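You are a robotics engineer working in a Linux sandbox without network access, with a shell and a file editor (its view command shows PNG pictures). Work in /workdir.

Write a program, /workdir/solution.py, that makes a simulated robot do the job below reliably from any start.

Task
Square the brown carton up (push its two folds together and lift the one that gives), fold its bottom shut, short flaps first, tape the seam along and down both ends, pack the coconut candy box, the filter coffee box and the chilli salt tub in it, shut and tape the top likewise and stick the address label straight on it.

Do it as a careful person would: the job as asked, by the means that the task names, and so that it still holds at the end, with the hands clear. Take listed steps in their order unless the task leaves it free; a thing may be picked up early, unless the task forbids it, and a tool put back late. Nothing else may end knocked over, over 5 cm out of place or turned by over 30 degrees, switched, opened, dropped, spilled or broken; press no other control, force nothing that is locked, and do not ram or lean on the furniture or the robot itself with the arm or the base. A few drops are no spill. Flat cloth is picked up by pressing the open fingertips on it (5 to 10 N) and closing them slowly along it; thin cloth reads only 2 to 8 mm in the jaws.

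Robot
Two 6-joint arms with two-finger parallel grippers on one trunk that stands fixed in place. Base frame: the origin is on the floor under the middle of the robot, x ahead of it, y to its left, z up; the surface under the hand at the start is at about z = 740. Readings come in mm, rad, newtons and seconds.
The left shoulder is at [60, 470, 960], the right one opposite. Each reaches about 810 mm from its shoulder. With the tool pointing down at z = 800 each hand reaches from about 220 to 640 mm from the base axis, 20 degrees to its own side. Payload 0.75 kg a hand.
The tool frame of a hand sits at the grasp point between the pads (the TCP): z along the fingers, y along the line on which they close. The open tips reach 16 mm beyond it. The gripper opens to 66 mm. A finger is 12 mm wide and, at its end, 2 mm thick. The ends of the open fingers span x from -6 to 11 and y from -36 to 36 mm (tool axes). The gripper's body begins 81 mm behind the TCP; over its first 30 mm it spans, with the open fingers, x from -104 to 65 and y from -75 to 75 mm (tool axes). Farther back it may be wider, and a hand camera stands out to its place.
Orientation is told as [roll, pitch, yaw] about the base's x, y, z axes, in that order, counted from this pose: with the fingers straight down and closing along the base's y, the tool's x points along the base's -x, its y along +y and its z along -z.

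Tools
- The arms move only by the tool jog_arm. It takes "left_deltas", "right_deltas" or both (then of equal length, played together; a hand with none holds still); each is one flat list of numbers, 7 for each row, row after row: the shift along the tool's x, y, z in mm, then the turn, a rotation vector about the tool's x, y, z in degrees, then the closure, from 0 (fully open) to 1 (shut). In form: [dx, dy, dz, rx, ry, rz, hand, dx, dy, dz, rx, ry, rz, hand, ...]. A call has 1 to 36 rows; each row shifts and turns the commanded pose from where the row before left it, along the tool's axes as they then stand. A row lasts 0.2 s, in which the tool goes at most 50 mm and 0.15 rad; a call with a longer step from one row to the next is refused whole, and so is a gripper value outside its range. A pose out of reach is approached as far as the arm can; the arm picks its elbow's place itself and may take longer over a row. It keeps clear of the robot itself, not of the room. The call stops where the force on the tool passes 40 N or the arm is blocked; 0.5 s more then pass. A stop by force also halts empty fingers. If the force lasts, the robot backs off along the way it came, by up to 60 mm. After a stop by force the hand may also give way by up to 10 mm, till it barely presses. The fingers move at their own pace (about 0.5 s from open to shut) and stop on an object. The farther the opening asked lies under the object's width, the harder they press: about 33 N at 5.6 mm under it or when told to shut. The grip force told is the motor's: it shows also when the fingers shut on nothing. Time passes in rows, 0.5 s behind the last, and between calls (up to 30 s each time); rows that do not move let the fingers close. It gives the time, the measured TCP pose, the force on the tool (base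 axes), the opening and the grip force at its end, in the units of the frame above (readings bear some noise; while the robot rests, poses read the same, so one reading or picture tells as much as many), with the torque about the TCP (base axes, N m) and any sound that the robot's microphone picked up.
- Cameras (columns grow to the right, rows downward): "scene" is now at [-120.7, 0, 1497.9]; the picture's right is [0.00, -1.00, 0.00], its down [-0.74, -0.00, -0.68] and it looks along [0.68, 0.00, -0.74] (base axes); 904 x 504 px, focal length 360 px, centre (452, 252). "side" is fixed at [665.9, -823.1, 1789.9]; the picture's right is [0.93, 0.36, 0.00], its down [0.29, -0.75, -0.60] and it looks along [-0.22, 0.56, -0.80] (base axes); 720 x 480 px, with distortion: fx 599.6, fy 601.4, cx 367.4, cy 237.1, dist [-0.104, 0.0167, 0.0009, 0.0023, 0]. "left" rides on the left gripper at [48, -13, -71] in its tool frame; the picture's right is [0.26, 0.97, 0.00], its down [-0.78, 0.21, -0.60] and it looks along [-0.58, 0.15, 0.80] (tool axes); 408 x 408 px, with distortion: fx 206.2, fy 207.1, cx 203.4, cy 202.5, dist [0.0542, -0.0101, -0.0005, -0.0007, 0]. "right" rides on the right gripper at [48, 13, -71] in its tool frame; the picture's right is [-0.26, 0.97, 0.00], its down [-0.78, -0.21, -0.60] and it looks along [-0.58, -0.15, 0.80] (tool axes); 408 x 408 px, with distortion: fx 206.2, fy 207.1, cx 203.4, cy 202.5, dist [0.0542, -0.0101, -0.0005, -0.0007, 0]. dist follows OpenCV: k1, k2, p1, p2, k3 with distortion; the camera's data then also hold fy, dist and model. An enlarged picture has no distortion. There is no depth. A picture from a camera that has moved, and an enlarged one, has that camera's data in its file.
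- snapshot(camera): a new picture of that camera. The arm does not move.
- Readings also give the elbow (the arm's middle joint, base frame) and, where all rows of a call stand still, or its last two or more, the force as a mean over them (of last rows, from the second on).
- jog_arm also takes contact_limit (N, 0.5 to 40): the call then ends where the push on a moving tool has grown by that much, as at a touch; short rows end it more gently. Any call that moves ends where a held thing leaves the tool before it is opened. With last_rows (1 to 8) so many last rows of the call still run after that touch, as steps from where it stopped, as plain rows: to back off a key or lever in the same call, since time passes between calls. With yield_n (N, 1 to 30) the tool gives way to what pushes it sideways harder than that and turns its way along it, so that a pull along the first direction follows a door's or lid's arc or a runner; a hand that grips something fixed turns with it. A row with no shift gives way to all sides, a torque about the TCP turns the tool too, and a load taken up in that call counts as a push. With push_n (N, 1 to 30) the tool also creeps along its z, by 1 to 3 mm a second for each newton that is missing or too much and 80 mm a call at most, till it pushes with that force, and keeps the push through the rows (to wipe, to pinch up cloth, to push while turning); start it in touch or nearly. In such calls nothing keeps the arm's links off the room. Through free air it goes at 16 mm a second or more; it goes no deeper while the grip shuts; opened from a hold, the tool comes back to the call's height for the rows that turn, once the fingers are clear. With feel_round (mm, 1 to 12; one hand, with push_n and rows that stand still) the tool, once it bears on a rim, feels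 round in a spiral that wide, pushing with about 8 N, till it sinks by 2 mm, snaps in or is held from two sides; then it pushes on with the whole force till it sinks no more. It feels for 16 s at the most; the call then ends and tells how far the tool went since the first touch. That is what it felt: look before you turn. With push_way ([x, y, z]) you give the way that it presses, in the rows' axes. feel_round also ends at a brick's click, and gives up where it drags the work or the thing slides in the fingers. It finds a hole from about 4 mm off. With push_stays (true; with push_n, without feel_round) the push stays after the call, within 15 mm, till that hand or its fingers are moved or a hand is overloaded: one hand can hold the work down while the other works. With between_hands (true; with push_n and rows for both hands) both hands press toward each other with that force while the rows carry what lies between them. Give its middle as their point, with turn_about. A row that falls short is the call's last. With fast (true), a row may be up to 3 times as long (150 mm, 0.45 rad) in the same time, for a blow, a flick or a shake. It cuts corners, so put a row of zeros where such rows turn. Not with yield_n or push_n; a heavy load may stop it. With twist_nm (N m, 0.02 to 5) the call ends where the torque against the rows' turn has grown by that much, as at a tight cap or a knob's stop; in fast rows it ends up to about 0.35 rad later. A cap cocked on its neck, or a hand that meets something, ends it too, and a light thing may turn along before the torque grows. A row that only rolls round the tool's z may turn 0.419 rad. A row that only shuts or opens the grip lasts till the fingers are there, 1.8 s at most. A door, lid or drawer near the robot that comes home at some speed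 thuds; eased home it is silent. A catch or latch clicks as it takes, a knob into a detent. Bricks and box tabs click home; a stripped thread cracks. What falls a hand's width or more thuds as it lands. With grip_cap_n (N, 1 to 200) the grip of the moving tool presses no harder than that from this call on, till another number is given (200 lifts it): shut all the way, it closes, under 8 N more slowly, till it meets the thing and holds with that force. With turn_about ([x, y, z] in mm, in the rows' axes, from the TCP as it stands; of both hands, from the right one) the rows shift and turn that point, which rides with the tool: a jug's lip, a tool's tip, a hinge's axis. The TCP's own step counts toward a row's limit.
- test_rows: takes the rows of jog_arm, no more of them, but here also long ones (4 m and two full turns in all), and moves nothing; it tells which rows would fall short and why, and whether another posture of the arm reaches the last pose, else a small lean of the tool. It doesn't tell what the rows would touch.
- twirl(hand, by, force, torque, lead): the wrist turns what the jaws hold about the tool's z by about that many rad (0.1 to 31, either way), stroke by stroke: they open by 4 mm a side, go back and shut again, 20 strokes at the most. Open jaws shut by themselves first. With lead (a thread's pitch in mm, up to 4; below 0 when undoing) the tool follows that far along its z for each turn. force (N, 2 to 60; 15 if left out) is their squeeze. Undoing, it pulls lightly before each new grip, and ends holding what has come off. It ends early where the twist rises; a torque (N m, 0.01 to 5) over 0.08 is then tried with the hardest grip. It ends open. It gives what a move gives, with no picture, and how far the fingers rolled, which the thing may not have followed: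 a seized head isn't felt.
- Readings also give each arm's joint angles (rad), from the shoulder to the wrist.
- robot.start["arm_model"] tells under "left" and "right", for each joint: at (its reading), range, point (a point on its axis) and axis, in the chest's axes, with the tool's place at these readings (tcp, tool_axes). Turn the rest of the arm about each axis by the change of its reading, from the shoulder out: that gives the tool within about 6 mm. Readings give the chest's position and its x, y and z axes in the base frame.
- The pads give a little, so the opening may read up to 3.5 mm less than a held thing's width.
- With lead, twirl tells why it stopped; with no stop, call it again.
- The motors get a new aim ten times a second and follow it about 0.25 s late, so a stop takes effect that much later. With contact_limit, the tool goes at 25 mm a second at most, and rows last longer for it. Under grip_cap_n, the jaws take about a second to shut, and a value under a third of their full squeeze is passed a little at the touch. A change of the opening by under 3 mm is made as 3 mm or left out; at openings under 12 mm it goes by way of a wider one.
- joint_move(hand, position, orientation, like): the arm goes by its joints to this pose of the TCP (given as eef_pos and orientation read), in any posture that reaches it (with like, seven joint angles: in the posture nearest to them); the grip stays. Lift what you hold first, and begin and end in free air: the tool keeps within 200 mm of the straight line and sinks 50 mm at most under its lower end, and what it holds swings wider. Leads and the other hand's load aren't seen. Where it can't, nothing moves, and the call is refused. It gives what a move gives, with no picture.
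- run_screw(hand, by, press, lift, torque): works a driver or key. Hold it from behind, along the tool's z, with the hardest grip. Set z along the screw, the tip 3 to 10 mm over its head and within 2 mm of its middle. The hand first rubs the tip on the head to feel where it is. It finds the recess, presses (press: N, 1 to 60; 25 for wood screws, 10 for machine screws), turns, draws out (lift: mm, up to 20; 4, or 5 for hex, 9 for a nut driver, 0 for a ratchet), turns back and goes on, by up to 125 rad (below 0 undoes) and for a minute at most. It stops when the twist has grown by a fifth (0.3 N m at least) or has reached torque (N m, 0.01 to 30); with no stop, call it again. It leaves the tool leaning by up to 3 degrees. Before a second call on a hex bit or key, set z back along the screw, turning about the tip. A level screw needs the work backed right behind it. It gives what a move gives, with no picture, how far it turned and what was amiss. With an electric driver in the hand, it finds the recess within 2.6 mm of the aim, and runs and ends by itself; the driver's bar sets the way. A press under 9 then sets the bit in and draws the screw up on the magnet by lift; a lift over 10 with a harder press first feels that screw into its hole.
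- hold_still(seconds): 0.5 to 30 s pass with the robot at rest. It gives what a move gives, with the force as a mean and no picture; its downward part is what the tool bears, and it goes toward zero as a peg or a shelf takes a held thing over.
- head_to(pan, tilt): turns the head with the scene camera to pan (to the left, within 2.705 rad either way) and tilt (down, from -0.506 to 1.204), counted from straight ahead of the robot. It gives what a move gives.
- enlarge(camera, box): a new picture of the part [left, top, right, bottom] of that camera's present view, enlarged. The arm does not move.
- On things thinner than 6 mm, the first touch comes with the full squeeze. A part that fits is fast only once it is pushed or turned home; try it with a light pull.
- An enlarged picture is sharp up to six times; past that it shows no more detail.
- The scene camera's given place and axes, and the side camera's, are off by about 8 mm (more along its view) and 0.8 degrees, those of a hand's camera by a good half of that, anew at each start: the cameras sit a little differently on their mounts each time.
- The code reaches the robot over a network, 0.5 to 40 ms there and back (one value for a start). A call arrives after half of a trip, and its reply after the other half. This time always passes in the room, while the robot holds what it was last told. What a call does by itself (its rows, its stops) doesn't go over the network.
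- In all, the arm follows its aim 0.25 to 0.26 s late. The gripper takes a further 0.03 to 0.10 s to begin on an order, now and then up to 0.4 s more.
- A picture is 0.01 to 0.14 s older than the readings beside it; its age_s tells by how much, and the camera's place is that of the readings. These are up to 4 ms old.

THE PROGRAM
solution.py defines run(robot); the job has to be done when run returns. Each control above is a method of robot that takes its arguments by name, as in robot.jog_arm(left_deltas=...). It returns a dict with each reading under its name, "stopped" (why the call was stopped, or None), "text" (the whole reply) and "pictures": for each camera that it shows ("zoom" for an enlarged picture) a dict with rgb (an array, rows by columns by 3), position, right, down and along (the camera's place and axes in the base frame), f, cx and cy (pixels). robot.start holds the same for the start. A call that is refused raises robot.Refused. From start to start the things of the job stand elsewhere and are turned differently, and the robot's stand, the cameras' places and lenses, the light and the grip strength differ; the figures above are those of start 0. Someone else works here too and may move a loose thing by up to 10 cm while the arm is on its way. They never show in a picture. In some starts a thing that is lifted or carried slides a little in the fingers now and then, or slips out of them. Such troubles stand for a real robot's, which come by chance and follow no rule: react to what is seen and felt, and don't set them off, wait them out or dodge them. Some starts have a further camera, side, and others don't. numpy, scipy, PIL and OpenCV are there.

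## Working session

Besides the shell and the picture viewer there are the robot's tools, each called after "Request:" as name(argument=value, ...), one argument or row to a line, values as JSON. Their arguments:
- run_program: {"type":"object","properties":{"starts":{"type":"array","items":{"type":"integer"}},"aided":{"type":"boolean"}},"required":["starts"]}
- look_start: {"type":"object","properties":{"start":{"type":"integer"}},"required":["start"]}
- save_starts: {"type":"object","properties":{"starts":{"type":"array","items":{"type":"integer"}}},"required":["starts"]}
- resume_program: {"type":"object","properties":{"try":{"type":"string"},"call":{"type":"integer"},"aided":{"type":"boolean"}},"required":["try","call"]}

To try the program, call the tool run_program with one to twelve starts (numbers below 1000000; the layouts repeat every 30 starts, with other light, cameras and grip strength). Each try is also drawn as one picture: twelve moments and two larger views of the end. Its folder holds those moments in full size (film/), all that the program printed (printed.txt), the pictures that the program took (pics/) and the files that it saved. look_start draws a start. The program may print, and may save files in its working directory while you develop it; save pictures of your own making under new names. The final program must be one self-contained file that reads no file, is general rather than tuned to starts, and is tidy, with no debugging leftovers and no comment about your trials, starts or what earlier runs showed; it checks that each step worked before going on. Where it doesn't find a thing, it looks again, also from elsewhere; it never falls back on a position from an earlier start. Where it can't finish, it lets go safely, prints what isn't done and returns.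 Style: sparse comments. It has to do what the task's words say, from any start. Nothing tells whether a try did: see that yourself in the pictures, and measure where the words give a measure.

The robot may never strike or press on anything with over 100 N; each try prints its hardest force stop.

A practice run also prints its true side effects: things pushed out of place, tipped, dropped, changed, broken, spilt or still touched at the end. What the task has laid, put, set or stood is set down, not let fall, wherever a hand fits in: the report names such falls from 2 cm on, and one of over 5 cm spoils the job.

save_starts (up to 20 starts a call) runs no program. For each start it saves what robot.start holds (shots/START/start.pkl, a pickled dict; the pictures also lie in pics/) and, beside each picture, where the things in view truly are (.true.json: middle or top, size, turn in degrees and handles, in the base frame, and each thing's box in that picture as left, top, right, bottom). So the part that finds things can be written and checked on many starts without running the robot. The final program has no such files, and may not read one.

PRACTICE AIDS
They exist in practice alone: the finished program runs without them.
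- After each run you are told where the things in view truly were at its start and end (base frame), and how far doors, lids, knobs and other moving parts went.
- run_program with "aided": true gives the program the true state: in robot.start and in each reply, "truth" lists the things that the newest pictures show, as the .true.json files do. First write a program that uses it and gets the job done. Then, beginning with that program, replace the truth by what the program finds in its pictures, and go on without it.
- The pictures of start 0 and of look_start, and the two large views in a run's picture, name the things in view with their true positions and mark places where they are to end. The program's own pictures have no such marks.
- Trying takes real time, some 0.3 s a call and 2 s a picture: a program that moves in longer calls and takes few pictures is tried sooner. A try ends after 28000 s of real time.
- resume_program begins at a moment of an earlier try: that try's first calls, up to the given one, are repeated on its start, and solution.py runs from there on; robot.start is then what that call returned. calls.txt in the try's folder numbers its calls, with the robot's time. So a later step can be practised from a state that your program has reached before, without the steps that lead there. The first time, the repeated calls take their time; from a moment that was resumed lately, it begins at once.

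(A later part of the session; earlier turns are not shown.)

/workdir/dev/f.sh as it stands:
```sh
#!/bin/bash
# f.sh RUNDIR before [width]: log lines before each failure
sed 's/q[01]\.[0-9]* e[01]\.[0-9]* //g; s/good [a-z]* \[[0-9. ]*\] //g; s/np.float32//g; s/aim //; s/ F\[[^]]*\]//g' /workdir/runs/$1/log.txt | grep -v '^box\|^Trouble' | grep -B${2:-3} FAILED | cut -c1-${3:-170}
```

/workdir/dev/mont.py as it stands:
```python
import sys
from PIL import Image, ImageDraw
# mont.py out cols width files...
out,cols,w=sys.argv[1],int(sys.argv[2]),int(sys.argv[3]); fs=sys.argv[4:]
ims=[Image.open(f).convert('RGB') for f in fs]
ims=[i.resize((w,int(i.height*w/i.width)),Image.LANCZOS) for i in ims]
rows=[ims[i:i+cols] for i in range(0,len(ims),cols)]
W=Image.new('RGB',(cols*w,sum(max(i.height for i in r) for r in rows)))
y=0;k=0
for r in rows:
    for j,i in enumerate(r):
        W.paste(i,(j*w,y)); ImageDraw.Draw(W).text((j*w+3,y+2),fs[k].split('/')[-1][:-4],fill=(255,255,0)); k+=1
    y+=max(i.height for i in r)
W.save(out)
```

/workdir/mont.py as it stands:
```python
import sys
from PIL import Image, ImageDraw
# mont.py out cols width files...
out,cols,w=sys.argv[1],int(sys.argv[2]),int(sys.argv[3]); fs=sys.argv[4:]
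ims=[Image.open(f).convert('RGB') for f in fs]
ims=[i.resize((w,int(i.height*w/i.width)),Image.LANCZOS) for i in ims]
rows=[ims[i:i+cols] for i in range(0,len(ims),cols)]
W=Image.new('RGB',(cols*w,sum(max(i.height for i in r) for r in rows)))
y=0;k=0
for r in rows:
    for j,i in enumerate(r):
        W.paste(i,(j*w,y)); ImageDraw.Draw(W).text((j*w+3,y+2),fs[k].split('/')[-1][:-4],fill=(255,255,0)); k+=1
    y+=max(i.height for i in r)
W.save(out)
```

```bash
cd /workdir && cat src/h_pack.py src/i_label.py
```

```text
# ---------------------------------------------------------------- packing

BITE, PACKING_DIP, FLOOR = 16, 65, -SHORT_HINGE

# The right end stays empty, for the short flap there is bent far in.
Slot = namedtuple('Slot', 'x y azimuth roll offset')
SLOTS = {CANDY.name: Slot(27, 48, 0, 14, 14), TUB.name: Slot(-49, -10, 180, 0, 0), COFFEE.name: Slot(32, -10, 0, 0, 0)}


def footprint(good, pose):
    return pose.place(cuboid(np.linspace(-.5, .5, 7) * good.length, np.linspace(-.5, .5, 3) * good.width, (0,)))


class Grasp(namedtuple('Grasp', 'good turn dip offset')):
    """How the fingers take a good across its width."""

    def on(self, pose, up=0, gap=OPEN):
        P = pose.at(*Rz(self.turn) @ vec(self.offset, 0, self.good.height / 2 - BITE))
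        return Way(P + Z * up, pose.R @ aimed(self.turn, self.dip), gap)


def grasps(job, good, pose, dips, offset=0):
    """The grasps that have room, the roomiest first."""
    options = [Grasp(good, turn, dip, offset) for dip in dips for turn in range(0, 360, 30 if good.axis == 'z' else 180)]
    rooms = {g: min(clearance(hand_points(g.on(pose, up)), obstacles(job, good)) for up in (0, 30, 60)) for g in options}
    return sorted((g for g in options if rooms[g] > 1), key=lambda g: -min(rooms[g], 8))


def into_carton(job, grasp, pose):
    box, (x, y, azimuth, roll, _) = job.box, SLOTS[grasp.good.name]
    R = box.R @ Rx(roll) @ aimed(azimuth, PACKING_DIP)
    low = FLOOR + grasp.good.height - BITE + 2 + roll / 3
    stops = (x / 2, y / 3, 185), (x * .7, y / 2, 100), (x * .9, y / 2, 30), (x, y, low + 20), (x, y, low)
    lifted = grasp.on(pose, 90, 0)
    beside = box.at(10, 205, 185) if pose.P[1] > box.P[1] + 205 else vec(*pose.P[:2], box.P[2] + 185)
    return [lifted, Way(beside, lifted.towards(Way(ZERO, R), 2)[0].R, 0)] + [Way(box.at(*stop), R, 0) for stop in stops]


def looking_in(job, good):
    azimuth = SLOTS[good.name].azimuth
    return Way(job.box.at(15 * cos(azimuth), 0, 180), aimed(azimuth - 10, 103), OPEN)


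def packing_grasp(job, good, pose):
    for grasp in grasps(job, good, pose, (PACKING_DIP,), SLOTS[good.name].offset):
        if job.right.best_posture([grasp.on(pose, 90), grasp.on(pose)] + into_carton(job, grasp, pose) + [looking_in(job, good)])[0] > .08:
            return grasp


def plan_handover(job, good):
    """A grasp for the left hand and a free place where the right hand can take the good."""
    pose, blocks = job.goods[good], obstacles(job, good)
    options = [g for g in grasps(job, good, pose, (85, 70, 55, 45))
               if job.left.best_posture([g.on(pose, 90), g.on(pose)])[0] > .08]
    places = [(x, y, yaw) for x in range(300, 521, 25) for y in range(-20, 171, 25) for yaw in (0, 30, 60) if x > job.edge + 50]
    for x, y, yaw in sorted(places, key=lambda p: math.hypot(p[0] - job.work[0], p[1] - 50) + abs(p[2] - 30)):
        there = Pose(vec(x, y, pose.P[2]), Rz(yaw))
        if not options or clearance(footprint(good, there), blocks) < 22 or not packing_grasp(job, good, there):
            continue
        for grasp in options:
            for turn in (0, -60) if good.axis == 'z' else (0, 180):
                place = Pose(there.P, there.R @ Rz(turn - grasp.turn))
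                ways = [grasp.on(pose, 90), grasp.on(pose), grasp.on(pose, 90), grasp.on(place, 90), grasp.on(place)]
                if clearance(hand_points(ways[-1]), blocks) > 5 and job.left.best_posture(ways)[0] > .08:
                    return grasp, place


def in_place(arm, good, pose):
    seen, quality = fit_good(arm.look(), good, [(*pose.P[:2], pose.yaw)], TABLE, ['table'])
    print('close', arm.side, good.colour, (seen.P - pose.P).round(1)[:2], round(wrap(seen.yaw - pose.yaw), 1), round(quality, 2), truth_good(arm, good, pose))  # DEV
    return quality > .7 and norm(seen.P - pose.P) < 20 and abs(wrap(seen.yaw - pose.yaw)) < 12


def pick(job, arm, grasp, onward):
    """Take the good, if the hand's camera still finds it in its place."""
    good, pose = grasp.good, job.goods[grasp.good]
    arm.enter([grasp.on(pose, 90), grasp.on(pose)] + onward)
    arm.go(grasp.on(pose, 42), step=20)
    if not in_place(arm, good, pose):
        raise Failed(f'the {good.name} has been moved')
    arm.go(grasp.on(pose, 26), grasp.on(pose, 8), step=8)
    if arm.now.P[2] - arm.goal.P[2] < 5:
        arm.go(grasp.on(pose), step=8)
        arm.grip(0, grip_cap_n=10)
    print('gripped', grasp[1:], lags(job))  # DEV
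    if min(abs(arm.gap + 1.5 - size) for size in (good.width, good.height)) > 4 or not in_place(arm, good, pose):
        arm.grip(OPEN)
        raise Failed(f'the {good.name} is not well in the fingers')


@contextmanager
def carrying(arm, good, ways):
    """Let go of the good afterwards; if it got no farther than half way, take it back to its place first."""
    start = arm.goal
    arm.load = TIP, Z * 1.2
    try:
        yield
    except Failed:
        if arm.gap > 20 and arm.now.P[2] > ways[-1].P[2] + 25:
            arm.go(Way(vec(*arm.now.P[:2], ways[1].P[2])), ways[1], ways[0], start, step=15)
        raise
    finally:
        print('carried', lags(arm), truth_good(arm, good, Pose(ways[-1].P, np.eye(3))), truth_box(arm)[:30])  # DEV
        arm.load = ZERO, ZERO
        arm.grip(min(OPEN, max(arm.gap, good.width) + 12))


def put_in(job, grasp, pose):
    right, good = job.right, grasp.good
    ways = into_carton(job, grasp, pose)
    pick(job, right, grasp, ways + [looking_in(job, good)])
    job.carried = good
    with carrying(right, good, ways):
        right.go(*ways[:3], step=22)
        see_box(job, STRAIGHT)
        ways = into_carton(job, grasp, pose)
        if right.room(right.plan, ways[2:]) < 0:
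            raise Failed('the carton has been moved out of reach')
        right.go(*ways[2:-2], step=22)
        right.go(*ways[-2:], step=12)
    right.go(*[way.opened(right.goal.gap) for way in ways[-2:1:-1]], step=20)
    look_inside(job, good)


def hand_over(job, grasp, place):
    left, good = job.left, grasp.good
    ways = [grasp.on(job.goods[good], 90, 0)] + [grasp.on(place, up, 0) for up in (90, 15, -1)]
    pick(job, left, grasp, ways)
    job.goods[good] = place
    with carrying(left, good, ways):
        left.go(*ways[:-2], step=22)
        left.go(*ways[-2:], step=12)
    left.shift(Z * 90, step=20)


def drag(job, good):
    """Slide a good that is hemmed in to where it has more room, under the fingertips."""
    left, pose, blocks = job.left, job.goods[good], obstacles(job, good)

    def worth(shift):
        rooms = [clearance(footprint(good, pose) + shift * u, blocks) for u in (.25, .5, .75, 1)]
        end = pose.P + shift
        free = min(rooms) > 0 and end[0] > job.edge + 50
        return free, min(rooms[-1], 70) - norm(end[:2] - (job.work[0], 170)) / 5

    shift = max((Rz(a) @ X * length for a in range(0, 360, 20) for length in (45, 90)), key=worth)
    top = Way(pose.at(0, 0, good.height / 2), aimed(heading(pose.P - SHOULDER['left']), 62), 16)
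    path = [top.moved(Z * 15), top.pushing(-Z * 5), top.moved(shift).pushing(unit(shift) * 2 - Z * 5), top.moved(shift + Z * 20)]
    left.enter([top.moved(Z * 90)] + path)
    left.go(*path, step=10)


def look_inside(job, good):
    """Count the good as packed if the carton shows more of its colour from above than the others account for."""
    right, box, view = job.right, job.box, looking_in(job, good)
    if right.parked:
        right.enter([view.moved(Z * 20), view])
    right.go(view)
    sight = right.look()
    Image.fromarray(sight.rgb).save(f'in{job.rig.n}.png')  # DEV

    def colour(g):
        return 'green' if g.colour == 'green' else 'warm'

    def top(g):
        return g.length * g.width * (math.pi / 4 if g.axis == 'z' else 1)

    inside = sight.draw([box.place(cuboid((-80, 80), (-110, 110), (FLOOR, FLOOR + 55)))]) > 0
    shown = sum(area for area, _ in sight.blobs(sight.colour(colour(good)) & inside, box.P[2] + FLOOR + 40, 300))
    print('inside', good.colour, round(shown), [round(top(g)) for g in job.packed + [good]], truth_good(job, good, box))  # DEV
    if shown > sum(top(g) for g in job.packed if colour(g) == colour(good)) + .4 * top(good):
        job.packed.append(good)
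    job.carried = None


def pack_next(job):
    """Pack the first good that can be got at, or bring it nearer to that."""
    for good, pose in job.goods.items():
        if grasp := packing_grasp(job, good, pose):
            return put_in(job, grasp, pose)
        if plan := plan_handover(job, good):
            return hand_over(job, *plan)
    drag(job, next(iter(job.goods)))


def pack(job):
    if job.carried:
        see_box(job, STRAIGHT)
        look_inside(job, job.carried)
    for _ in range(12):
        job.rig.withdraw()
        if len(job.packed) == len(GOODS):
            return
        centred(job, STRAIGHT)
        see_label(job)
        see_goods(job)
        pack_next(job)
    raise Failed('the goods did not get into the carton')


# ---------------------------------------------------------------- the label

def pinching(label, x, z, dip, gap=0):
    """The fingers above and below the near end of a label at that pose."""
    return Way(label.at(x, 0, z), label.R @ aimed(0, dip) @ Rz(90), gap)


def label_place(box):
    return Pose(box.at(-39, 0, LID), box.R @ Rz(-90))


def laying(place):
    """The drooping end touches first, and stays where it is while the rest comes down."""
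    return [pinching(place, *s) for s in ((-100, 110, 8), (-36, 58, 8), (-36, 32, 8), (-39, 12, 28))]


def take_label(job):
    left, label = job.left, see_label(job)
    path = [pinching(label, *s) for s in ((-95, 90, 30, 26), (-80, -3, 24, 26), (-42, -3, 24, 26), (-45, 35, 24), (-60, 110, 15))]
    left.enter(path + laying(label_place(job.box)))
    left.go(path[1], step=20)
    share = job.rig.look(label.P, 240).share([label.place(LABEL)], 'white')
    print('label share', round(share, 2))  # DEV
    if share < .45:
        raise Failed('the label has been moved')
    left.go(path[2], step=10)
    left.grip(0, grip_cap_n=200)
    print('pinch', lags(job), truth_label(job, label))  # DEV
    left.go(path[3], step=10)
    left.go(path[4], *laying(label_place(job.box))[:2], step=20, hold=3)


def find_held_label(sight, way):
    """The pose that the label in the fingers would have if it lay level."""
    level = Pose(way.P, Rz(heading(way.R[:, 2])))

    def pose(along, aside, yaw):
        return Pose(level.at(0, aside, 0), level.R @ Rz(yaw)).at(42 + along, 0, 0), level.R @ Rz(yaw)

    def shape(along, aside, yaw, droop):
        P, R = pose(along, aside, yaw)
        start, parts = P - R @ vec(57, 0, -2), []
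        for dip in (8, 8 + droop * .7, 8 + droop):
            parts.append(Pose(start, R @ Ry(dip)).place(cuboid((0, 38), (-38, 38), (0,))))
            start = start + R @ Ry(dip) @ X * 38
        return parts

    x, quality = sight.fit([(shape, ['white'], ['card', 'table'])], [(0, 0, yaw, 30) for yaw in (-20, 0, 20)], (4, 4, 4, 8))
    print('held label', x.round(1), round(quality, 2))  # DEV
    if quality < .8:
        raise Failed('the label is not seen in the fingers')
    return x


def stick_label(job):
    rig, left, right = job.rig, job.left, job.right
    rig.withdraw()
    centred(job, SHUT)
    take_label(job)
    box = see_box(job, SHUT)
    place = label_place(box)
    along, aside, yaw, _ = find_held_label(rig.look(left.now.P + vec(0, -45, -15), 220), left.now)
    R = place.R @ Rz(-yaw)
    hand = Pose(place.at(-42 - along, 0, 0) + R @ vec(42, -aside, 0), R)
    print(truth_label(job, place))  # DEV
    path = laying(hand)

    def pressing(x, z=0, force=0, gap=36):
        return Way(place.at(x, 0, z), place.R @ aimed(180, 65), gap, -Z * force)

    def dab(x):
        right.go(pressing(x, 20), pressing(x), pressing(x, 0, 12), step=12, hold=3)
        print('dab', lags(job), truth_label(job, place))  # DEV
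        right.go(pressing(x), pressing(x, 20), step=12)

    right.enter([pressing(110, 90), pressing(38, 25), pressing(-45)])
    left.go(*path[1:], step=8, turn=.06)
    print('laid', lags(job), truth_label(job, place))  # DEV
    dab(38)
    dab(4)
    left.go(path[-1].moved(Z * 3).opened(12), hold=3)
    left.go(pinching(hand, -80, 24, 28, 12), pinching(hand, -150, 80, 28, 12), step=12)
    dab(-38)
    hold = holding_flaps(box).moved(box.R @ Y * 14)
    left.go(hold.moved(vec(0, 40, 70)), hold.moved(Z * 15), hold, hold.pushing(-Z * 20), step=20)
    for gap in (16, 56):
        right.go(pressing(-48, 15, 0, gap), pressing(-48, 0, 0, gap), pressing(-48, 0, 6, gap), pressing(48, 0, 6, gap),
                 pressing(48, 0, 0, gap), pressing(48, 20, 0, gap), step=12)
        print('wiped', lags(job), truth_label(job, place), truth_box(job)[:34])  # DEV
    rig.withdraw()
    check_label(job)


def check_label(job):
    place = label_place(see_box(job, SHUT))
    label = search(job.rig, lambda sight: find_label(sight, place.P[2], lambda p: norm(p - place.P[:2]) < 60), place.P)
    print('label at', ((label.P - place.P) @ job.box.R).round(1), round(wrap(label.yaw - place.yaw, 180), 1), truth_label(job, place))  # DEV
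    shot(job, 'end', job.box.at(0, 0, 30), 300)  # DEV
    if abs(wrap(label.yaw - place.yaw, 180)) > 8:
        raise Failed('the label is not straight')
```

```bash
cd /workdir && cat src/e_erect.py src/f_close.py
```

```text
# ---------------------------------------------------------------- squaring the carton up

CRACKED, SQUARE = 10, 80


def see_lying(job, corners, free=(0, 1, 2, 3)):
    guess = [np.r_[job.lying[:3], corner, 0] for corner in corners]
    job.lying = find_lying(job.rig.look(vec(job.lying[0], job.lying[1] - 40, TABLE + 60), 420), guess, list(free))
    print('lying', job.lying.round(1), truth_lying(job))  # DEV
    return Pose(vec(*job.lying[:2], TABLE), Rz(job.lying[2])), job.lying[3]


def at_folds(flat, force, angle, lean, radius=164):
    """The left fingertips at the left fold, the right ones at the right fold when its wall has risen by that angle."""
    anchor, P = flat.at(0, 113, 0), flat.at(0, -110 - radius * cos(angle), 1 + radius * sin(angle))
    return (Way(anchor, flat.R @ frame(vec(0, -sin(24), -cos(24)), -X), 0, flat.R @ vec(0, -force, -6)),
            Way(P, flat.R @ aimed(90, 90 - lean), 0, unit(anchor - P) * force))


def beside_folds(flat, by, z):
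    return [Way(w.P + flat.R @ vec(0, by * s, z), w.R, 0) for w, s in zip(at_folds(flat, 0, 0, 28), (1, -1))]


def roomiest_place(job):
    def worth(P):
        flat = Pose(P, np.eye(3))
        outline = flat.place(cuboid(range(-131, 132, 26), (113, -274), (5,)))
        leaning = flat.place(cuboid(range(-131, 132, 26), (113,), (0,)))
        hands = *beside_folds(flat, 12, 0), chock(flat, 0, 12), chock(flat, 91), chock(flat, 91, 30, 1), *at_ends(Pose(P + Z * 127, flat.R), 130, 5, -90)
        room = clearance(np.vstack([outline, *[leaning + (Y + Z) * d for d in (30, 60, 80)], *map(hand_points, hands)]), obstacles(job))
        return min(room, 20) - abs(P[1] + 130) / 20 - abs(P[0] - job.work[0] - 10) / 10

    xs = np.arange(max(335, job.edge + 80), 425, 10)
    return max((vec(x, y, TABLE) for x in xs for y in range(-220, -59, 5)), key=worth)


def make_room(job):
    """Slide the flat carton, under two fingertips, to where both folds can be got at."""
    rig, goal = job.rig, roomiest_place(job)
    print('goal', goal, [round(clearance(hand_points(w), obstacles(job))) for w in beside_folds(Pose(goal, np.eye(3)), 12, 0)])  # DEV

    def presses(pose, heights=(TABLE + 16,) * 2, force=ZERO):
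        dip = np.interp(pose.P[1], (-200, -80), (52, 78))
        return (Way(pose.at(0, 80, heights[0] - TABLE), pose.R @ aimed(-60, dip), 0, force),
                Way(pose.at(0, -225, heights[1] - TABLE), pose.R @ aimed(45, 88), 0, force))

    for attempt in range(4):
        flat = see_flat(job)
        print('flat', job.lying.round(1), truth_lying(job))  # DEV
        if norm(flat.P - goal) < 12 + 6 * attempt and abs(flat.yaw) < 4 + 2 * attempt:
            return
        stations = [Pose(flat.P + (goal - flat.P) * u, Rz(flat.yaw * (1 - u))) for u in np.linspace(0, 1, 5)]
        drag = unit(goal - flat.P) * 2.5
        rig.enter([raised(presses(flat), 95)] + [presses(station) for station in stations])
        rig.both(raised(presses(flat), 30))
        if norm(see_flat(job).P - flat.P) < 15:
            rig.both(presses(flat), presses(flat, force=-Z * 9), step=12)
            rig.settle(*rig.arms)
            heights = [arm.goal.P[2] for arm in rig.arms]
            print('settled', vec(*heights) - TABLE, lags(job))  # DEV
            rig.both(*[presses(station, heights, drag - Z * 9) for station in stations], step=12, turn=.05, hold=1)
            rig.both(raised(presses(stations[-1]), 10), step=15)
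        rig.withdraw()
    raise Failed('the flat carton did not slide')


def crack(job):
    """Push the two folds together and lift the right one until the walls have parted."""
    rig, left = job.rig, job.left
    flat = see_flat(job)

    def pairs(*stages):
        return [at_folds(flat, *stage) for stage in stages]

    rig.enter([beside_folds(flat, 14, 130), beside_folds(flat, 14, 0), *pairs((0, 12, 4), (0, 66, 15))])
    rig.both(beside_folds(flat, 14, 45))
    if norm(see_flat(job).P - flat.P) > 8:
        raise Failed('the carton has been moved')
    rig.both(beside_folds(flat, 14, 12), step=15)
    if not job.touches:
        touch_table(job)
        rig.both([Way(arm.now.P + Z * 3) for arm in rig.arms])
        flat = see_flat(job)
    rig.both(beside_folds(flat, 12, 2.5), beside_folds(flat, -2, 2), *pairs((10, 0, 28)), step=4)
    print('pushed', lags(job))  # DEV
    rig.both(*pairs((10, 12, 28)), step=10)
    for sweep in range(6):
        rig.both(*pairs(*[(16 + 2 * sweep, 12, lean) for lean in np.linspace(30, 4, 16)[::1 - sweep % 2 * 2]]), turn=.05)
        print('sweep', sweep, lags(job))  # DEV
        if left.now.P[1] < left.goal.P[1] - 18:
            break
        if see_lying(job, (2, 8, 15), range(5))[1] > 8:
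            rig.both(*pairs((12, 25, 15), (8, 40, 15), (6, 55, 15), (5, 66, 15)), step=15, hold=8)
            print('top', lags(job), truth_lying(job))  # DEV
            rig.both(*pairs((5, 55, 15), (4, 40, 15), (3, 28, 15), (0, 24, 15, 185)), step=15)
            job.right.shift(flat.R @ vec(0, -20, 30))
            if see_lying(job, (2, 20, 35, 50))[1] < CRACKED:
                raise Failed('the carton fell flat again')
            return
    rig.both(*pairs((5, 0, 28)), beside_folds(flat, 14, 10), step=10)
    raise Failed('the folds did not give')


def notch(wall, angle, beyond=0, push=0, down=0):
    """The right hand astride the raised fold, pushing it towards the left fold and down.

    The fingers open as the corner does, for their tips would not slide on it.
    """
    fold = wall.at(0, -113 - (160 + beyond) * cos(angle), 6 + (160 + beyond) * sin(angle))
    slope = max(angle, 58)
    upper, lower = wall.R @ Y * 42, wall.R @ vec(0, cos(slope), -sin(slope)) * 22
    R = frame(np.cross(upper - lower, wall.R @ X), wall.R @ -X)
    return Way(fold + (upper + lower) / 2, R, norm(upper - lower), unit(wall.at(0, HALF_LENGTH, 0) - fold) * push - Z * down)


def chock(wall, angle, away=0, up=0, push=0):
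    """The left fingertips behind the left fold, leaning out of the way of its wall."""
    z = np.interp(angle, (62, 91), (1.5, 12))
    return Way(wall.at(0, 117 + away, z + up), wall.R @ aimed(-90, min(70, 147 - angle)) @ Rz(180), 40,
               wall.R @ vec(0, 1, .6 * (angle < 65)) * -push)


def square(job):
    """Raise the wall well past upright and keep it there a while, so that it springs back to square."""
    rig, left, right = job.rig, job.left, job.right
    rig.withdraw()
    wall, corner = see_lying(job, (job.lying[3],))
    first = notch(wall, corner, 4)
    near = chock(wall, corner, 12, 14), first.moved(wall.R @ vec(0, -30, 15))
    rise = [(chock(wall, angle, push=push), notch(wall, angle, 0, push, down)) for angle, push, down in (
        (30, 10, 0), (42, 8, 0), (52, 6, 0), (62, 5, 1), (72, 5, 2), (82, 5, 2), (91, 5, 3), (91, 5, 14)) if angle > corner]
    upright = chock(wall, 91, 30, 1), notch(wall, 100, 0, 2, 15)
    over = [notch(wall, angle, 0, 1, down) for angle, down in ((112, 12), (124, 9), (136, 7))]
    back = [notch(wall, *stage).opened(62) for stage in ((122, 6), (110, 11), (95, 20), (85, 35), (75, 70))]
    rig.enter([raised(near, 80)] + rise + [upright])
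    if norm(see_lying(job, (corner,))[0].P - wall.P) > 8:
        raise Failed('the carton has been moved')
    rig.both(near)
    rig.both((chock(wall, corner, 10, 2), first), (chock(wall, corner, push=3), first), step=7)
    rig.both(*rise[:-4], step=12) if rise[:-4] else 0  # DEV
    print('half', lags(job), truth_lying(job))  # DEV
    rise = rise[-4:]  # DEV
    rig.both(*rise, step=12)
    print('risen', lags(job), truth_lying(job))  # DEV
    rig.both(upright, step=12)
    print('upright', lags(job), truth_lying(job))  # DEV
    left.go(chock(wall, 91, 45, 40), chock(wall, 91, 110, 110), step=20)
    left.park()
    right.go(over[0], step=12)
    print('past', lags(job))  # DEV
    if see_lying(job, (40, 70, 90, 112))[1] > 100:
        right.go(*over[1:], step=12)
        rig.wait(8)
        print('over', lags(job), truth_lying(job))  # DEV
        right.go(*back[:2], step=15)
    right.go(*back[2:], step=15)
    if see_lying(job, (25, 45, 75, 90, 105))[1] < SQUARE:
        raise Failed('the carton is not square')


def square_up(job):
    if not job.tries or see_lying(job, (2, 20, 45, 70, 95))[1] < CRACKED:
        make_room(job)
        crack(job)
    if job.lying[3] < SQUARE:
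        square(job)


# ---------------------------------------------------------------- standing and turning the carton

INVERTED, UPRIGHT = TABLE + LONG_HINGE + FLAP, TABLE + LONG_HINGE + BOARD


def see_box(job, upper, corner=90):
    """Where the standing carton is; job.box holds the guess, `upper` the folds of its upper flaps."""
    z = job.box.P[2]
    lower = STRAIGHT if z == INVERTED else SHUT

    def shape(x, y, yaw, angle=corner):
        return Pose(vec(x, y, z), Rz(yaw)).place(carton_shape(angle, upper, lower))

    def find(sight):
        count = 3 if corner else 4
        starts = [(*job.box.P[:2] + d, job.box.yaw, 90)[:count] for d in ((0, 0), (40, 0), (-40, 0), (0, 40), (0, -40))]
        x, quality = sight.fit([(shape, ['card'], ['table'])], starts, (8, 8, 4, 4)[:count], doubt=vec(40, 40, 5, 9)[:count])
        print('box', x.round(1), round(quality, 2), round(sight.explained(shape(*x), 'card'), 2), truth_box(job))  # DEV
        if quality < .88 or sight.explained(shape(*x), 'card') < .8:
            raise Failed('the standing carton is not seen')
        return x

    x = search(job.rig, find, job.box.P + Z * 20, 440)
    job.box = Pose(vec(*x[:2], z), Rz(x[2]))
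    return job.box


def unmoved(job, upper):
    before = job.box
    box = see_box(job, upper)
    if norm(box.P - before.P) > 10 or abs(box.yaw - before.yaw) > 5:
        raise Failed('the carton has been moved')


def at_ends(pose, reach, dip, roll, gap=58):
    """Both hands before the end walls; roll turns them about the carton's length."""
    return tuple(Way(pose.at(0, s * reach, 0), pose.R @ Ry(roll) @ aimed(-90 * s, dip), gap) for s in (1, -1))


def squeezing(pair, force):
    towards = unit(pair[1].P - pair[0].P) * force
    return pair[0].pushing(towards), pair[1].pushing(-towards)


def set_back(job, upper):
    """Slide the standing carton to the work place, between both hands."""
    rig, box = job.rig, job.box
    dip, z = (5, INVERTED) if box.P[2] == INVERTED else (30, UPRIGHT + 8)

    def held(u, reach=112, up=0, lead=ZERO):
        P = box.P + (job.work - box.P) * u + lead
        return at_ends(Pose(vec(*P[:2], z + up), Rz(box.yaw * (1 - u))), reach, dip, 0)

    carry = [held(0), held(0, up=8), held(.5, up=8), held(1, up=8)]
    rig.withdraw()
    rig.enter([held(0, 170, 80), held(0, 135)] + carry + [held(1, 170, 70)])
    unmoved(job, upper)
    rig.both(held(0, 135, 5))
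    rig.both(held(0), *[squeezing(pair, 14) for pair in carry], step=10, turn=.06)
    job.box, lead = Pose(vec(*job.work[:2], box.P[2]), np.eye(3)), ZERO
    for _ in range(4):
        miss = (job.work - see_box(job, upper).P) * vec(1, 1, 0)
        print('set back', lead, lags(job))  # DEV
        if norm(miss) < 7 or norm(lead + miss) > 60:
            break
        lead = lead + miss * .7
        rig.both(squeezing(held(1, 112, 8, lead), 14), step=6)
    rig.both(squeezing(held(1, up=-3), 14), held(1, up=-3), held(1, 128, -2), step=10)
    rig.both(held(1, 170, 70))
    rig.park()


def centred(job, upper):
    """Where the standing carton is, after setting it back if it was off the work place."""
    box, leeway = see_box(job, upper), .6 if job.tries else 1
    if norm(box.P[:2] - job.work[:2]) < 20 * leeway and abs(box.yaw) < 8 * leeway:
        return box
    set_back(job, upper)
    return see_box(job, upper)


def stand(job):
    """Squeeze the end walls and roll the carton on to its top flaps."""
    rig = job.rig
    wall, corner = see_lying(job, (job.lying[3],))
    start = wall.at(0, -127 * cos(corner), 127)
    end = vec(job.work[0] + 44, job.work[1], INVERTED)

    def held(u, reach=112, up=0, skew=5):
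        return at_ends(Pose(start + (end - start) * u + Z * up, Rz(wall.yaw * (1 - u))), reach, skew, 90 * u - 90)

    carry = [held(0, up=60)] + [held(u, up=90) for u in np.linspace(0, 1, 7)[1:]]
    rig.withdraw()
    rig.enter([held(0, 170, 110, 18), held(0, 140)] + carry + [held(1, 170, 40)])
    if norm(see_lying(job, (corner,))[0].P - wall.P) > 10:
        raise Failed('the carton has been moved')
    rig.both(held(0, 145, 20), held(0, 130))
    rig.both(held(0), squeezing(held(0), 16), step=10, hold=1)
    print('squeeze', lags(job), truth_box(job))  # DEV
    rig.both(*[squeezing(pair, 16) for pair in carry], step=20, turn=.1)
    print('rolled', lags(job), truth_box(job))  # DEV
    rig.both(squeezing(held(1, up=-6), 16), step=10, hold=1)
    print('down', lags(job), truth_box(job))  # DEV
    rig.both(held(1, up=-6), held(1, 125, -6), step=8)
    rig.both(held(1, 190, 60))
    job.box = Pose(vec(*job.work[:2], INVERTED), np.eye(3))
    see_box(job, STRAIGHT, None)


# ---------------------------------------------------------------- folding the flaps

LID = LONG_HINGE + BOARD


def on_flap(box, out, angle, radius, aside=ZERO):
    """A point on the outside of the upper flap whose wall faces `out`."""
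    hinge = out * vec(HALF_WIDTH, HALF_LENGTH, 0) + Z * (LONG_HINGE if out[0] else SHORT_HINGE)
    return box.at(*hinge + (Z * cos(angle) - out * sin(angle)) * radius + (out * cos(angle) + Z * sin(angle)) * BOARD + aside)


def fold_short_flaps(job):
    rig, box = job.rig, job.box

    def pair(angle, radius, force=0):
        dip = 20 + max(0, angle - 20) / 4
        return tuple(Way(on_flap(box, Y * s, angle, radius), box.R @ aimed(-90 * s, dip), 60,
                         box.R @ vec(0, s * cos(angle), sin(angle)) * -force) for s in (1, -1))

    fold = [pair(0, 62), pair(20, 62, 3), pair(40, 62, 3), pair(60, 50, 3), pair(80, 50, 3), pair(100, 50, 3)]
    rig.enter([pair(-45, 95), pair(-15, 65)] + fold)
    unmoved(job, STRAIGHT)
    rig.both(pair(-15, 65))
    rig.both(*fold, step=12)
    rig.wait(3)
    print('shorts', lags(job), truth_box(job))  # DEV
    short = max(arm.now.P[2] - arm.goal.P[2] for arm in rig.arms)
    rig.both(pair(70, 50), pair(30, 62), pair(-20, 80), step=20)
    if short > 12:
        raise Failed('the short flaps did not go down')


def crease(job):
    """Pinch the right short flap against its wall, so that it stays level by itself."""
    right, box = job.right, job.box

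    def way(lean, depth, inside, gap=OPEN):
        return Way(box.at(0, inside - HALF_LENGTH - 1, SHORT_HINGE - depth), box.R @ frame(vec(0, sin(lean), -cos(lean)), -X), gap)

    down = [way(5, -95, 25), way(5, -45, 25), way(5, 0, 22), way(15, 20, 20), way(20, 32, 16, 60)]
    right.enter(down)
    right.go(*down[1:], step=14)
    right.go(way(20, 32, 12, 40), way(20, 32, 12, 18), hold=3)
    job.rig.wait(5)
    print('crease', lags(job), truth_box(job))  # DEV
    pinched = right.gap
    right.go(way(20, 32, 16), hold=2)
    right.go(*down[-2::-1], step=20)
    if pinched > 28:
        raise Failed('the short flap did not crease')


def holding_flaps(box, height=0):
    return Way(box.at(0, 78, LID + height), box.R @ aimed(-90, 30), OPEN)


def fold_long_flaps(job):
    """The left hand, astride the near flap, keeps the left short flap level until the far flap lies on it."""
    rig, left, right, box = job.rig, job.left, job.right, job.box

    def astride(y, z, gap=56):
        return Way(box.at(-68, y, SHORT_HINGE + z), box.R @ aimed(-90, 25), gap)

    def far(angle, radius, force=0):
        return Way(on_flap(box, X, angle, radius, Y * 20), box.R @ aimed(110, 46), 0,
                   box.R @ vec(cos(angle), 0, sin(angle)) * -force)

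    def near(angle, radius, force=0):
        return Way(on_flap(box, -X, angle, radius, Y * 78 + X * OPEN / 2), box.R @ aimed(-90, 30), OPEN,
                   box.R @ vec(-cos(angle), 0, sin(angle)) * -force)

    fold = [(0, 66, 0), (15, 66, 5), (40, 62, 5), (65, 54, 5), (90, 47, 8)]
    right.enter([far(-20, 110), far(-20, 72)] + [far(*f) for f in fold])
    pin = astride(76, 0, 40)
    left.go(astride(150, 70), astride(80, 62))
    left.go(astride(76, 0), pin, pin.pushing(-Z * 12), step=12, hold=1)
    print('pin', lags(job), truth_box(job))  # DEV
    right.go(far(-20, 72))
    rig.both(*[(pin.pushing(box.R @ X * force * cos(angle) - Z * 12), far(angle, radius, force))
               for angle, radius, force in fold], step=12, hold=1)
    print('far', lags(job), truth_box(job))  # DEV
    if right.now.P[2] - right.goal.P[2] > 12:
        right.go(far(40, 66), far(-5, 75), far(-20, 110), step=15)
        left.go(pin, astride(76, 30, 44), astride(78, 66, 44), astride(150, 70), step=15)
        raise Failed('the far long flap did not go down')
    left.go(pin, astride(76, 30, 44), astride(78, 66, 44), step=15)
    job.folded = True
    rig.both(*[(near(angle, radius, force), far(*fold[-1]).pushing(box.R @ X * -force * cos(angle) - Z * 10))
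               for angle, radius, force in fold], step=12, hold=1)
    print('near', lags(job), truth_box(job))  # DEV
    left.go(holding_flaps(box).pushing(-Z * 14))
    right.go(far(*fold[-1][:2]), far(60, 70), far(60, 70).moved(vec(0, -140, 50)))
    print('held', lags(job), truth_box(job))  # DEV


def hold_flaps(job):
    """Press both long flaps down from above, unless the left hand is on them already."""
    left = job.left
    if left.parked:
        box = centred(job, (70, 90, 70, 90))
        left.enter([holding_flaps(box, 80).moved(Y * 100), holding_flaps(box, 70), holding_flaps(box)])
        left.go(holding_flaps(box, 70))
        left.go(holding_flaps(box), holding_flaps(box).pushing(-Z * 14), step=10, hold=1)
    if left.now.P[2] - left.goal.P[2] > 10:
        raise Failed('the long flaps do not lie flat')


def shut(job):
    if not job.folded:
        centred(job, STRAIGHT)
        fold_short_flaps(job)
        see_box(job, (0, 55, 0, 55))
        crease(job)
        see_box(job, (0, 55, 0, 90))
        fold_long_flaps(job)
    hold_flaps(job)
```

```bash
cd /workdir && ls runs/089_start35 && dev/f.sh 089_start35 14 220 | head -80; python3 mont.py /tmp/m.png 2 700 runs/089_start35/fail344c.png runs/089_start35/fail344i.png runs/089_start35/fail370c.png runs/089_start35/fail370i.png
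```

```text
calls.txt
fail224c.png
fail224i.png
fail344c.png
fail344i.png
fail370c.png
fail370i.png
film
film.png
log.txt
pics
printed.txt
solution.py
state2.pkl
lying [370.6 -141.3 3.8 92.2 0] | true [370.0, -145.0, 742.0] 3.0 tilt 0 wall 92.1
squeeze l [3 0 0] w58 r [5 -2 -1] w58 | true [372 -142 824] 3.0 tilt 0 wall 90.3 bot [0, 0, 0, 0] top [0, 0, 0, 0]
rolled l [-1 0 -4] w58 r [0 -2 -1] w58 | true [368 -224 963] 0.0 tilt 90 wall 89.6 bot [0, 0, 0, 0] top [0, 0, 0, 0]
down l [0 0 3] w58 r [1 -3 2] w58 | true [368 -224 871] 0.0 tilt 90 wall 89.7 bot [0, 0, 0, 0] top [0, 0, 0, 0]
MARK stand 160 t 199
shorts l [0 -1 -3] w61 r [-1 0 -1] w58 | true [366 -224 871] 0.0 tilt 90 wall 89.6 bot [0, 106, 0, 104] top [-1, 0, 0, 0]
STOP 185 stopped in row 4 (right hand): the held thing left the tool; the commanded pose is now the measured one
crease l [0 0 0] w61 r [0 -1 -1] w17 | true [366 -218 872] 1.0 tilt 90 wall 89.0 bot [0, 60, 0, 156] top [0, 0, 1, 0]
pin l [-2 -3 -4] w40 r [1 1 -2] w0 | true [366 -218 871] 1.0 tilt 90 wall 88.9 bot [0, 105, 0, 93] top [0, 0, 1, 0]
far l [-1 -3 -6] w40 r [-2 -1 1] w0 | true [362 -219 872] -1.0 tilt 90 wall 90.3 bot [90, 106, 0, 93] top [0, 0, 1, 0]
near l [0 -4 2] w66 r [0 -1 1] w0 | true [364 -219 871] -2.0 tilt 90 wall 90.7 bot [90, 90, 90, 93] top [2, 0, -1, 0]
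held l [1 -3 2] w66 r [-1 0 0] w0 | true [364 -219 871] -2.0 tilt 90 wall 90.7 bot [90, 90, 90, 93] top [2, 0, -1, 0]
MARK shut 209 t 274
STOP 222 stopped in row 7 (right hand): the held thing left the tool; the commanded pose is now the measured one
  FAILED call 223 t 293 l [2 -5 9] w66 r [1 -1 7] w0 | true [364 -219 871] -2.0 tilt 90 wall 90.7 bot [82, 89, 84, 93] top [2, 0, -1, 0] ['take_gun:1407', 'see_held_gun:1362']
--
on [-2 97 -12] lag [-1 0 -1] w23 true [1 127 -14] psi 10 tilt -1 box [-2 -4 0] 
at [-2 97 60] lag [6 -16 4] w23 true [6 109 66] psi 13 tilt -0 box [-2 -4 0] ['rip, rip']
hover [-2 60 84] lag [5 1 2] w22 true [3 65 85] psi 26 tilt 0 box [-2 -4 0] 
on [-2 60 67] lag [-2 -4 -1] w22 true [-2 59 66] psi 25 tilt -0 box [-2 -4 0] ['snap, rip']
at [-2 95 67] lag [2 -4 0] w22 true [2 92 66] psi 24 tilt -0 box [-2 -4 0] ['rip']
at [-2 -138 67] lag [-9 -11 -11] w22 true [-10 -146 56] psi 29 tilt -1 box [-2 -4 0] ['rip, rip, rip, rip']
hover [-2 -150 34] lag [0 3 2] w22 true [0 -146 36] psi 64 tilt 1 box [-2 -4 0] 
on [-2 -116 34] lag [-4 1 5] w23 true [-2 -128 22] psi 59 tilt 2 box [-1 -4 0] ['rip']
at [-2 -116 60] lag [-1 1 4] w23 true [1 -126 47] psi 59 tilt 2 box [-1 -4 0] ['rip']
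at [-2 -116 -2] lag [-1 2 7] w23 true [0 -125 -11] psi 59 tilt 2 box [-1 -4 0] ['rip']
at [-2 -116 -2] lag [-1 6 8] w23 true [0 -130 -6] psi 37 tilt 1 box [-1 -4 0] ['snap']
off [-2 -246 18] lag [0 3 2] w23 true [0 -261 14] psi 25 tilt 1 box [-2 -4 0] 
STOP 326 stopped in row 11 (right hand): the held thing left the tool; the commanded pose is now the measured one
laid l [6 -1 -10] w0 r [10 -3 10] w0 [579 -565 789]
  FAILED call 343 t 431 l [6 -1 -11] w0 r [6 1 12] w50 | true [364 -220 871] -2.0 tilt 90 wall 90.3 bot [90, 90, 90, 93] top [1, 0, 0, 0] ['put_gun_back:1436', 'see_gun:1372', 'search:882']
  FAILED call 369 t 450 l [-2 -2 1] w66 r [2 -1 -11] w50 | true [364 -220 871] -2.0 tilt 90 wall 90.3 bot [90, 90, 90, 93] top [1, 0, 0, 0] ['take_gun:1384', 'see_gun:1372', 'search:882']
```

View /tmp/m.png

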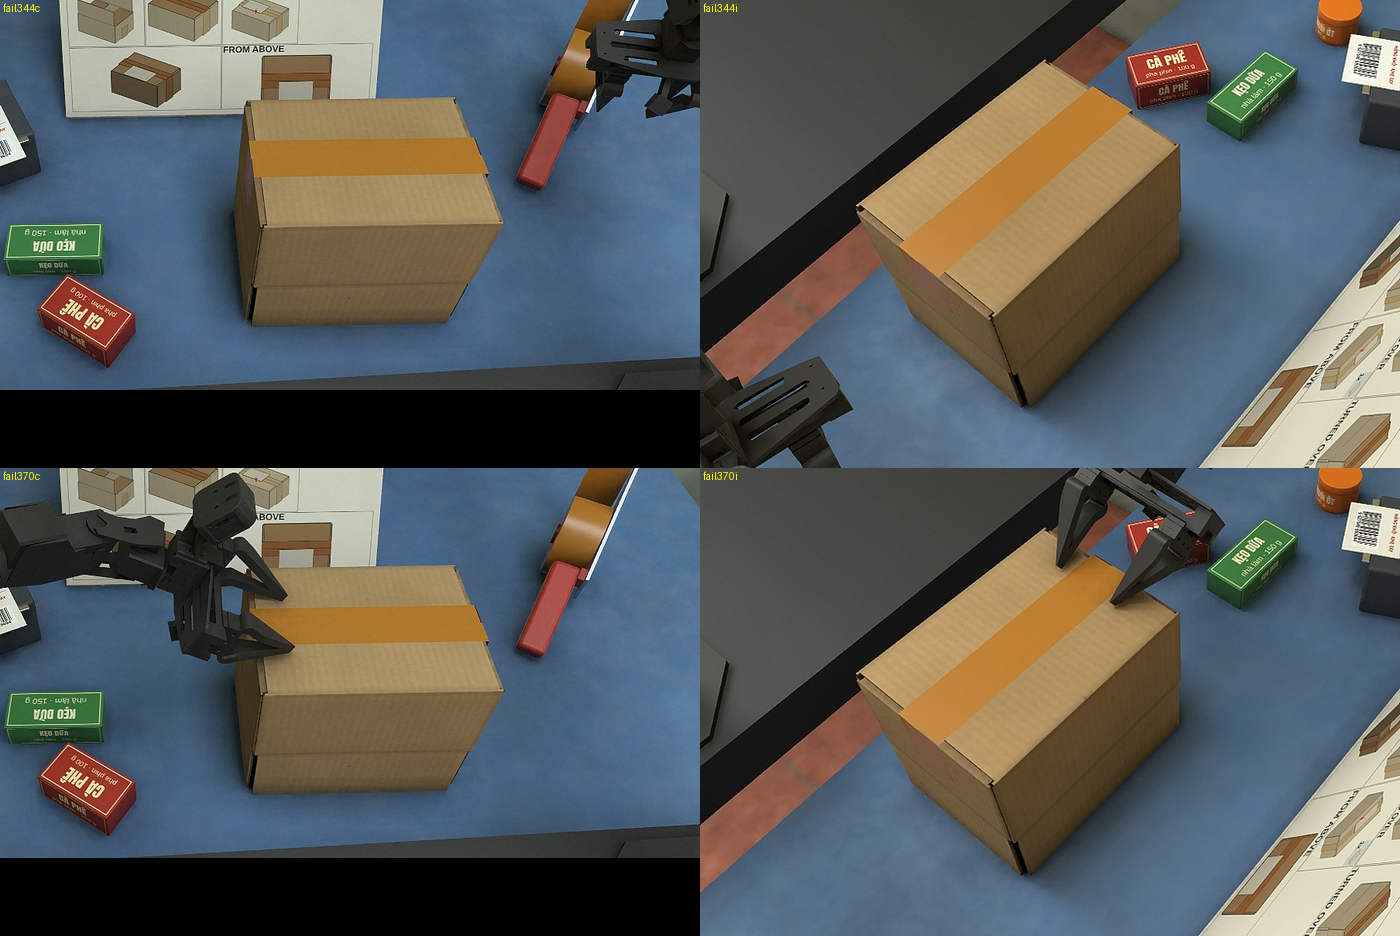

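```bash
cd /workdir && sed -n 320,330p runs/089_start35/calls.txt | cut -c1-260; cat runs/089_start35/printed.txt | tail -40 | cut -c1-300; grep -n "gun" runs/089_start35/log.txt | cut -c1-220
```

```text
320 405.6 s snapshot
321 406.5 s jog_arm
322 407.9 s jog_arm
323 407.9 s snapshot
324 410.9 s jog_arm
325 413.0 s joint_move
326 416.4 s jog_arm
327 417.2 s jog_arm
328 422.6 s jog_arm
329 422.7 s snapshot
330 424.0 s jog_arm
Trouble taping the bottom: the tape gun has slipped out of the fingers.
Trouble taping the bottom: the tape gun is not seen.
Trouble taping the bottom: the tape gun is not seen.
Not done: taping the bottom, turning the carton upright, packing the goods, folding the top shut, taping the top, sticking the label on.
45:Trouble taping the bottom: the tape gun has slipped out of the fingers.
46:  FAILED call 223 t 293 l [2 -5 9] F[0 0 3] w66 r [1 -1 7] F[7 -1 2] w0 | true [364 -219 871] -2.0 tilt 90 wall 90.7 bot [82, 89, 84, 93] top [2, 0, -1, 0] ['take_gun:1407', 'see_held_gun:1362']
49:held gun [-17 7.1 -6.2] 0.96 [-74.1 -36.9 227.4] | true roller in tool [-67.4 -31.7 224.6] turn [-0.3 -16.3 0.8]
50:held gun [8.5 10.9 -8.7] 0.96 [26.2 -37.1 238.7] | true roller in tool [26.1 -35 235.6] turn [0.4 8.3 -2.7]
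51:held gun [24 13.1 -10] 0.92 [86.9 -36.8 222.9] | true roller in tool [94.8 -34.2 218.4] turn [0.7 25.1 2]
52:MARK gun 259 t 335
73:Trouble taping the bottom: the tape gun is not seen.
74:  FAILED call 343 t 431 l [6 -1 -11] F[2 1 2] w0 r [6 1 12] F[1 0 -4] w50 | true [364 -220 871] -2.0 tilt 90 wall 90.3 bot [90, 90, 90, 93] top [1, 0, 0, 0] ['put_gun_back:1436', 'see_gun:1372', 'search:882']
77:Trouble taping the bottom: the tape gun is not seen.
78:  FAILED call 369 t 450 l [-2 -2 1] F[0 2 18] w66 r [2 -1 -11] F[2 1 -1] w50 | true [364 -220 871] -2.0 tilt 90 wall 90.3 bot [90, 90, 90, 93] top [1, 0, 0, 0] ['take_gun:1384', 'see_gun:1372', 'search:882']
```

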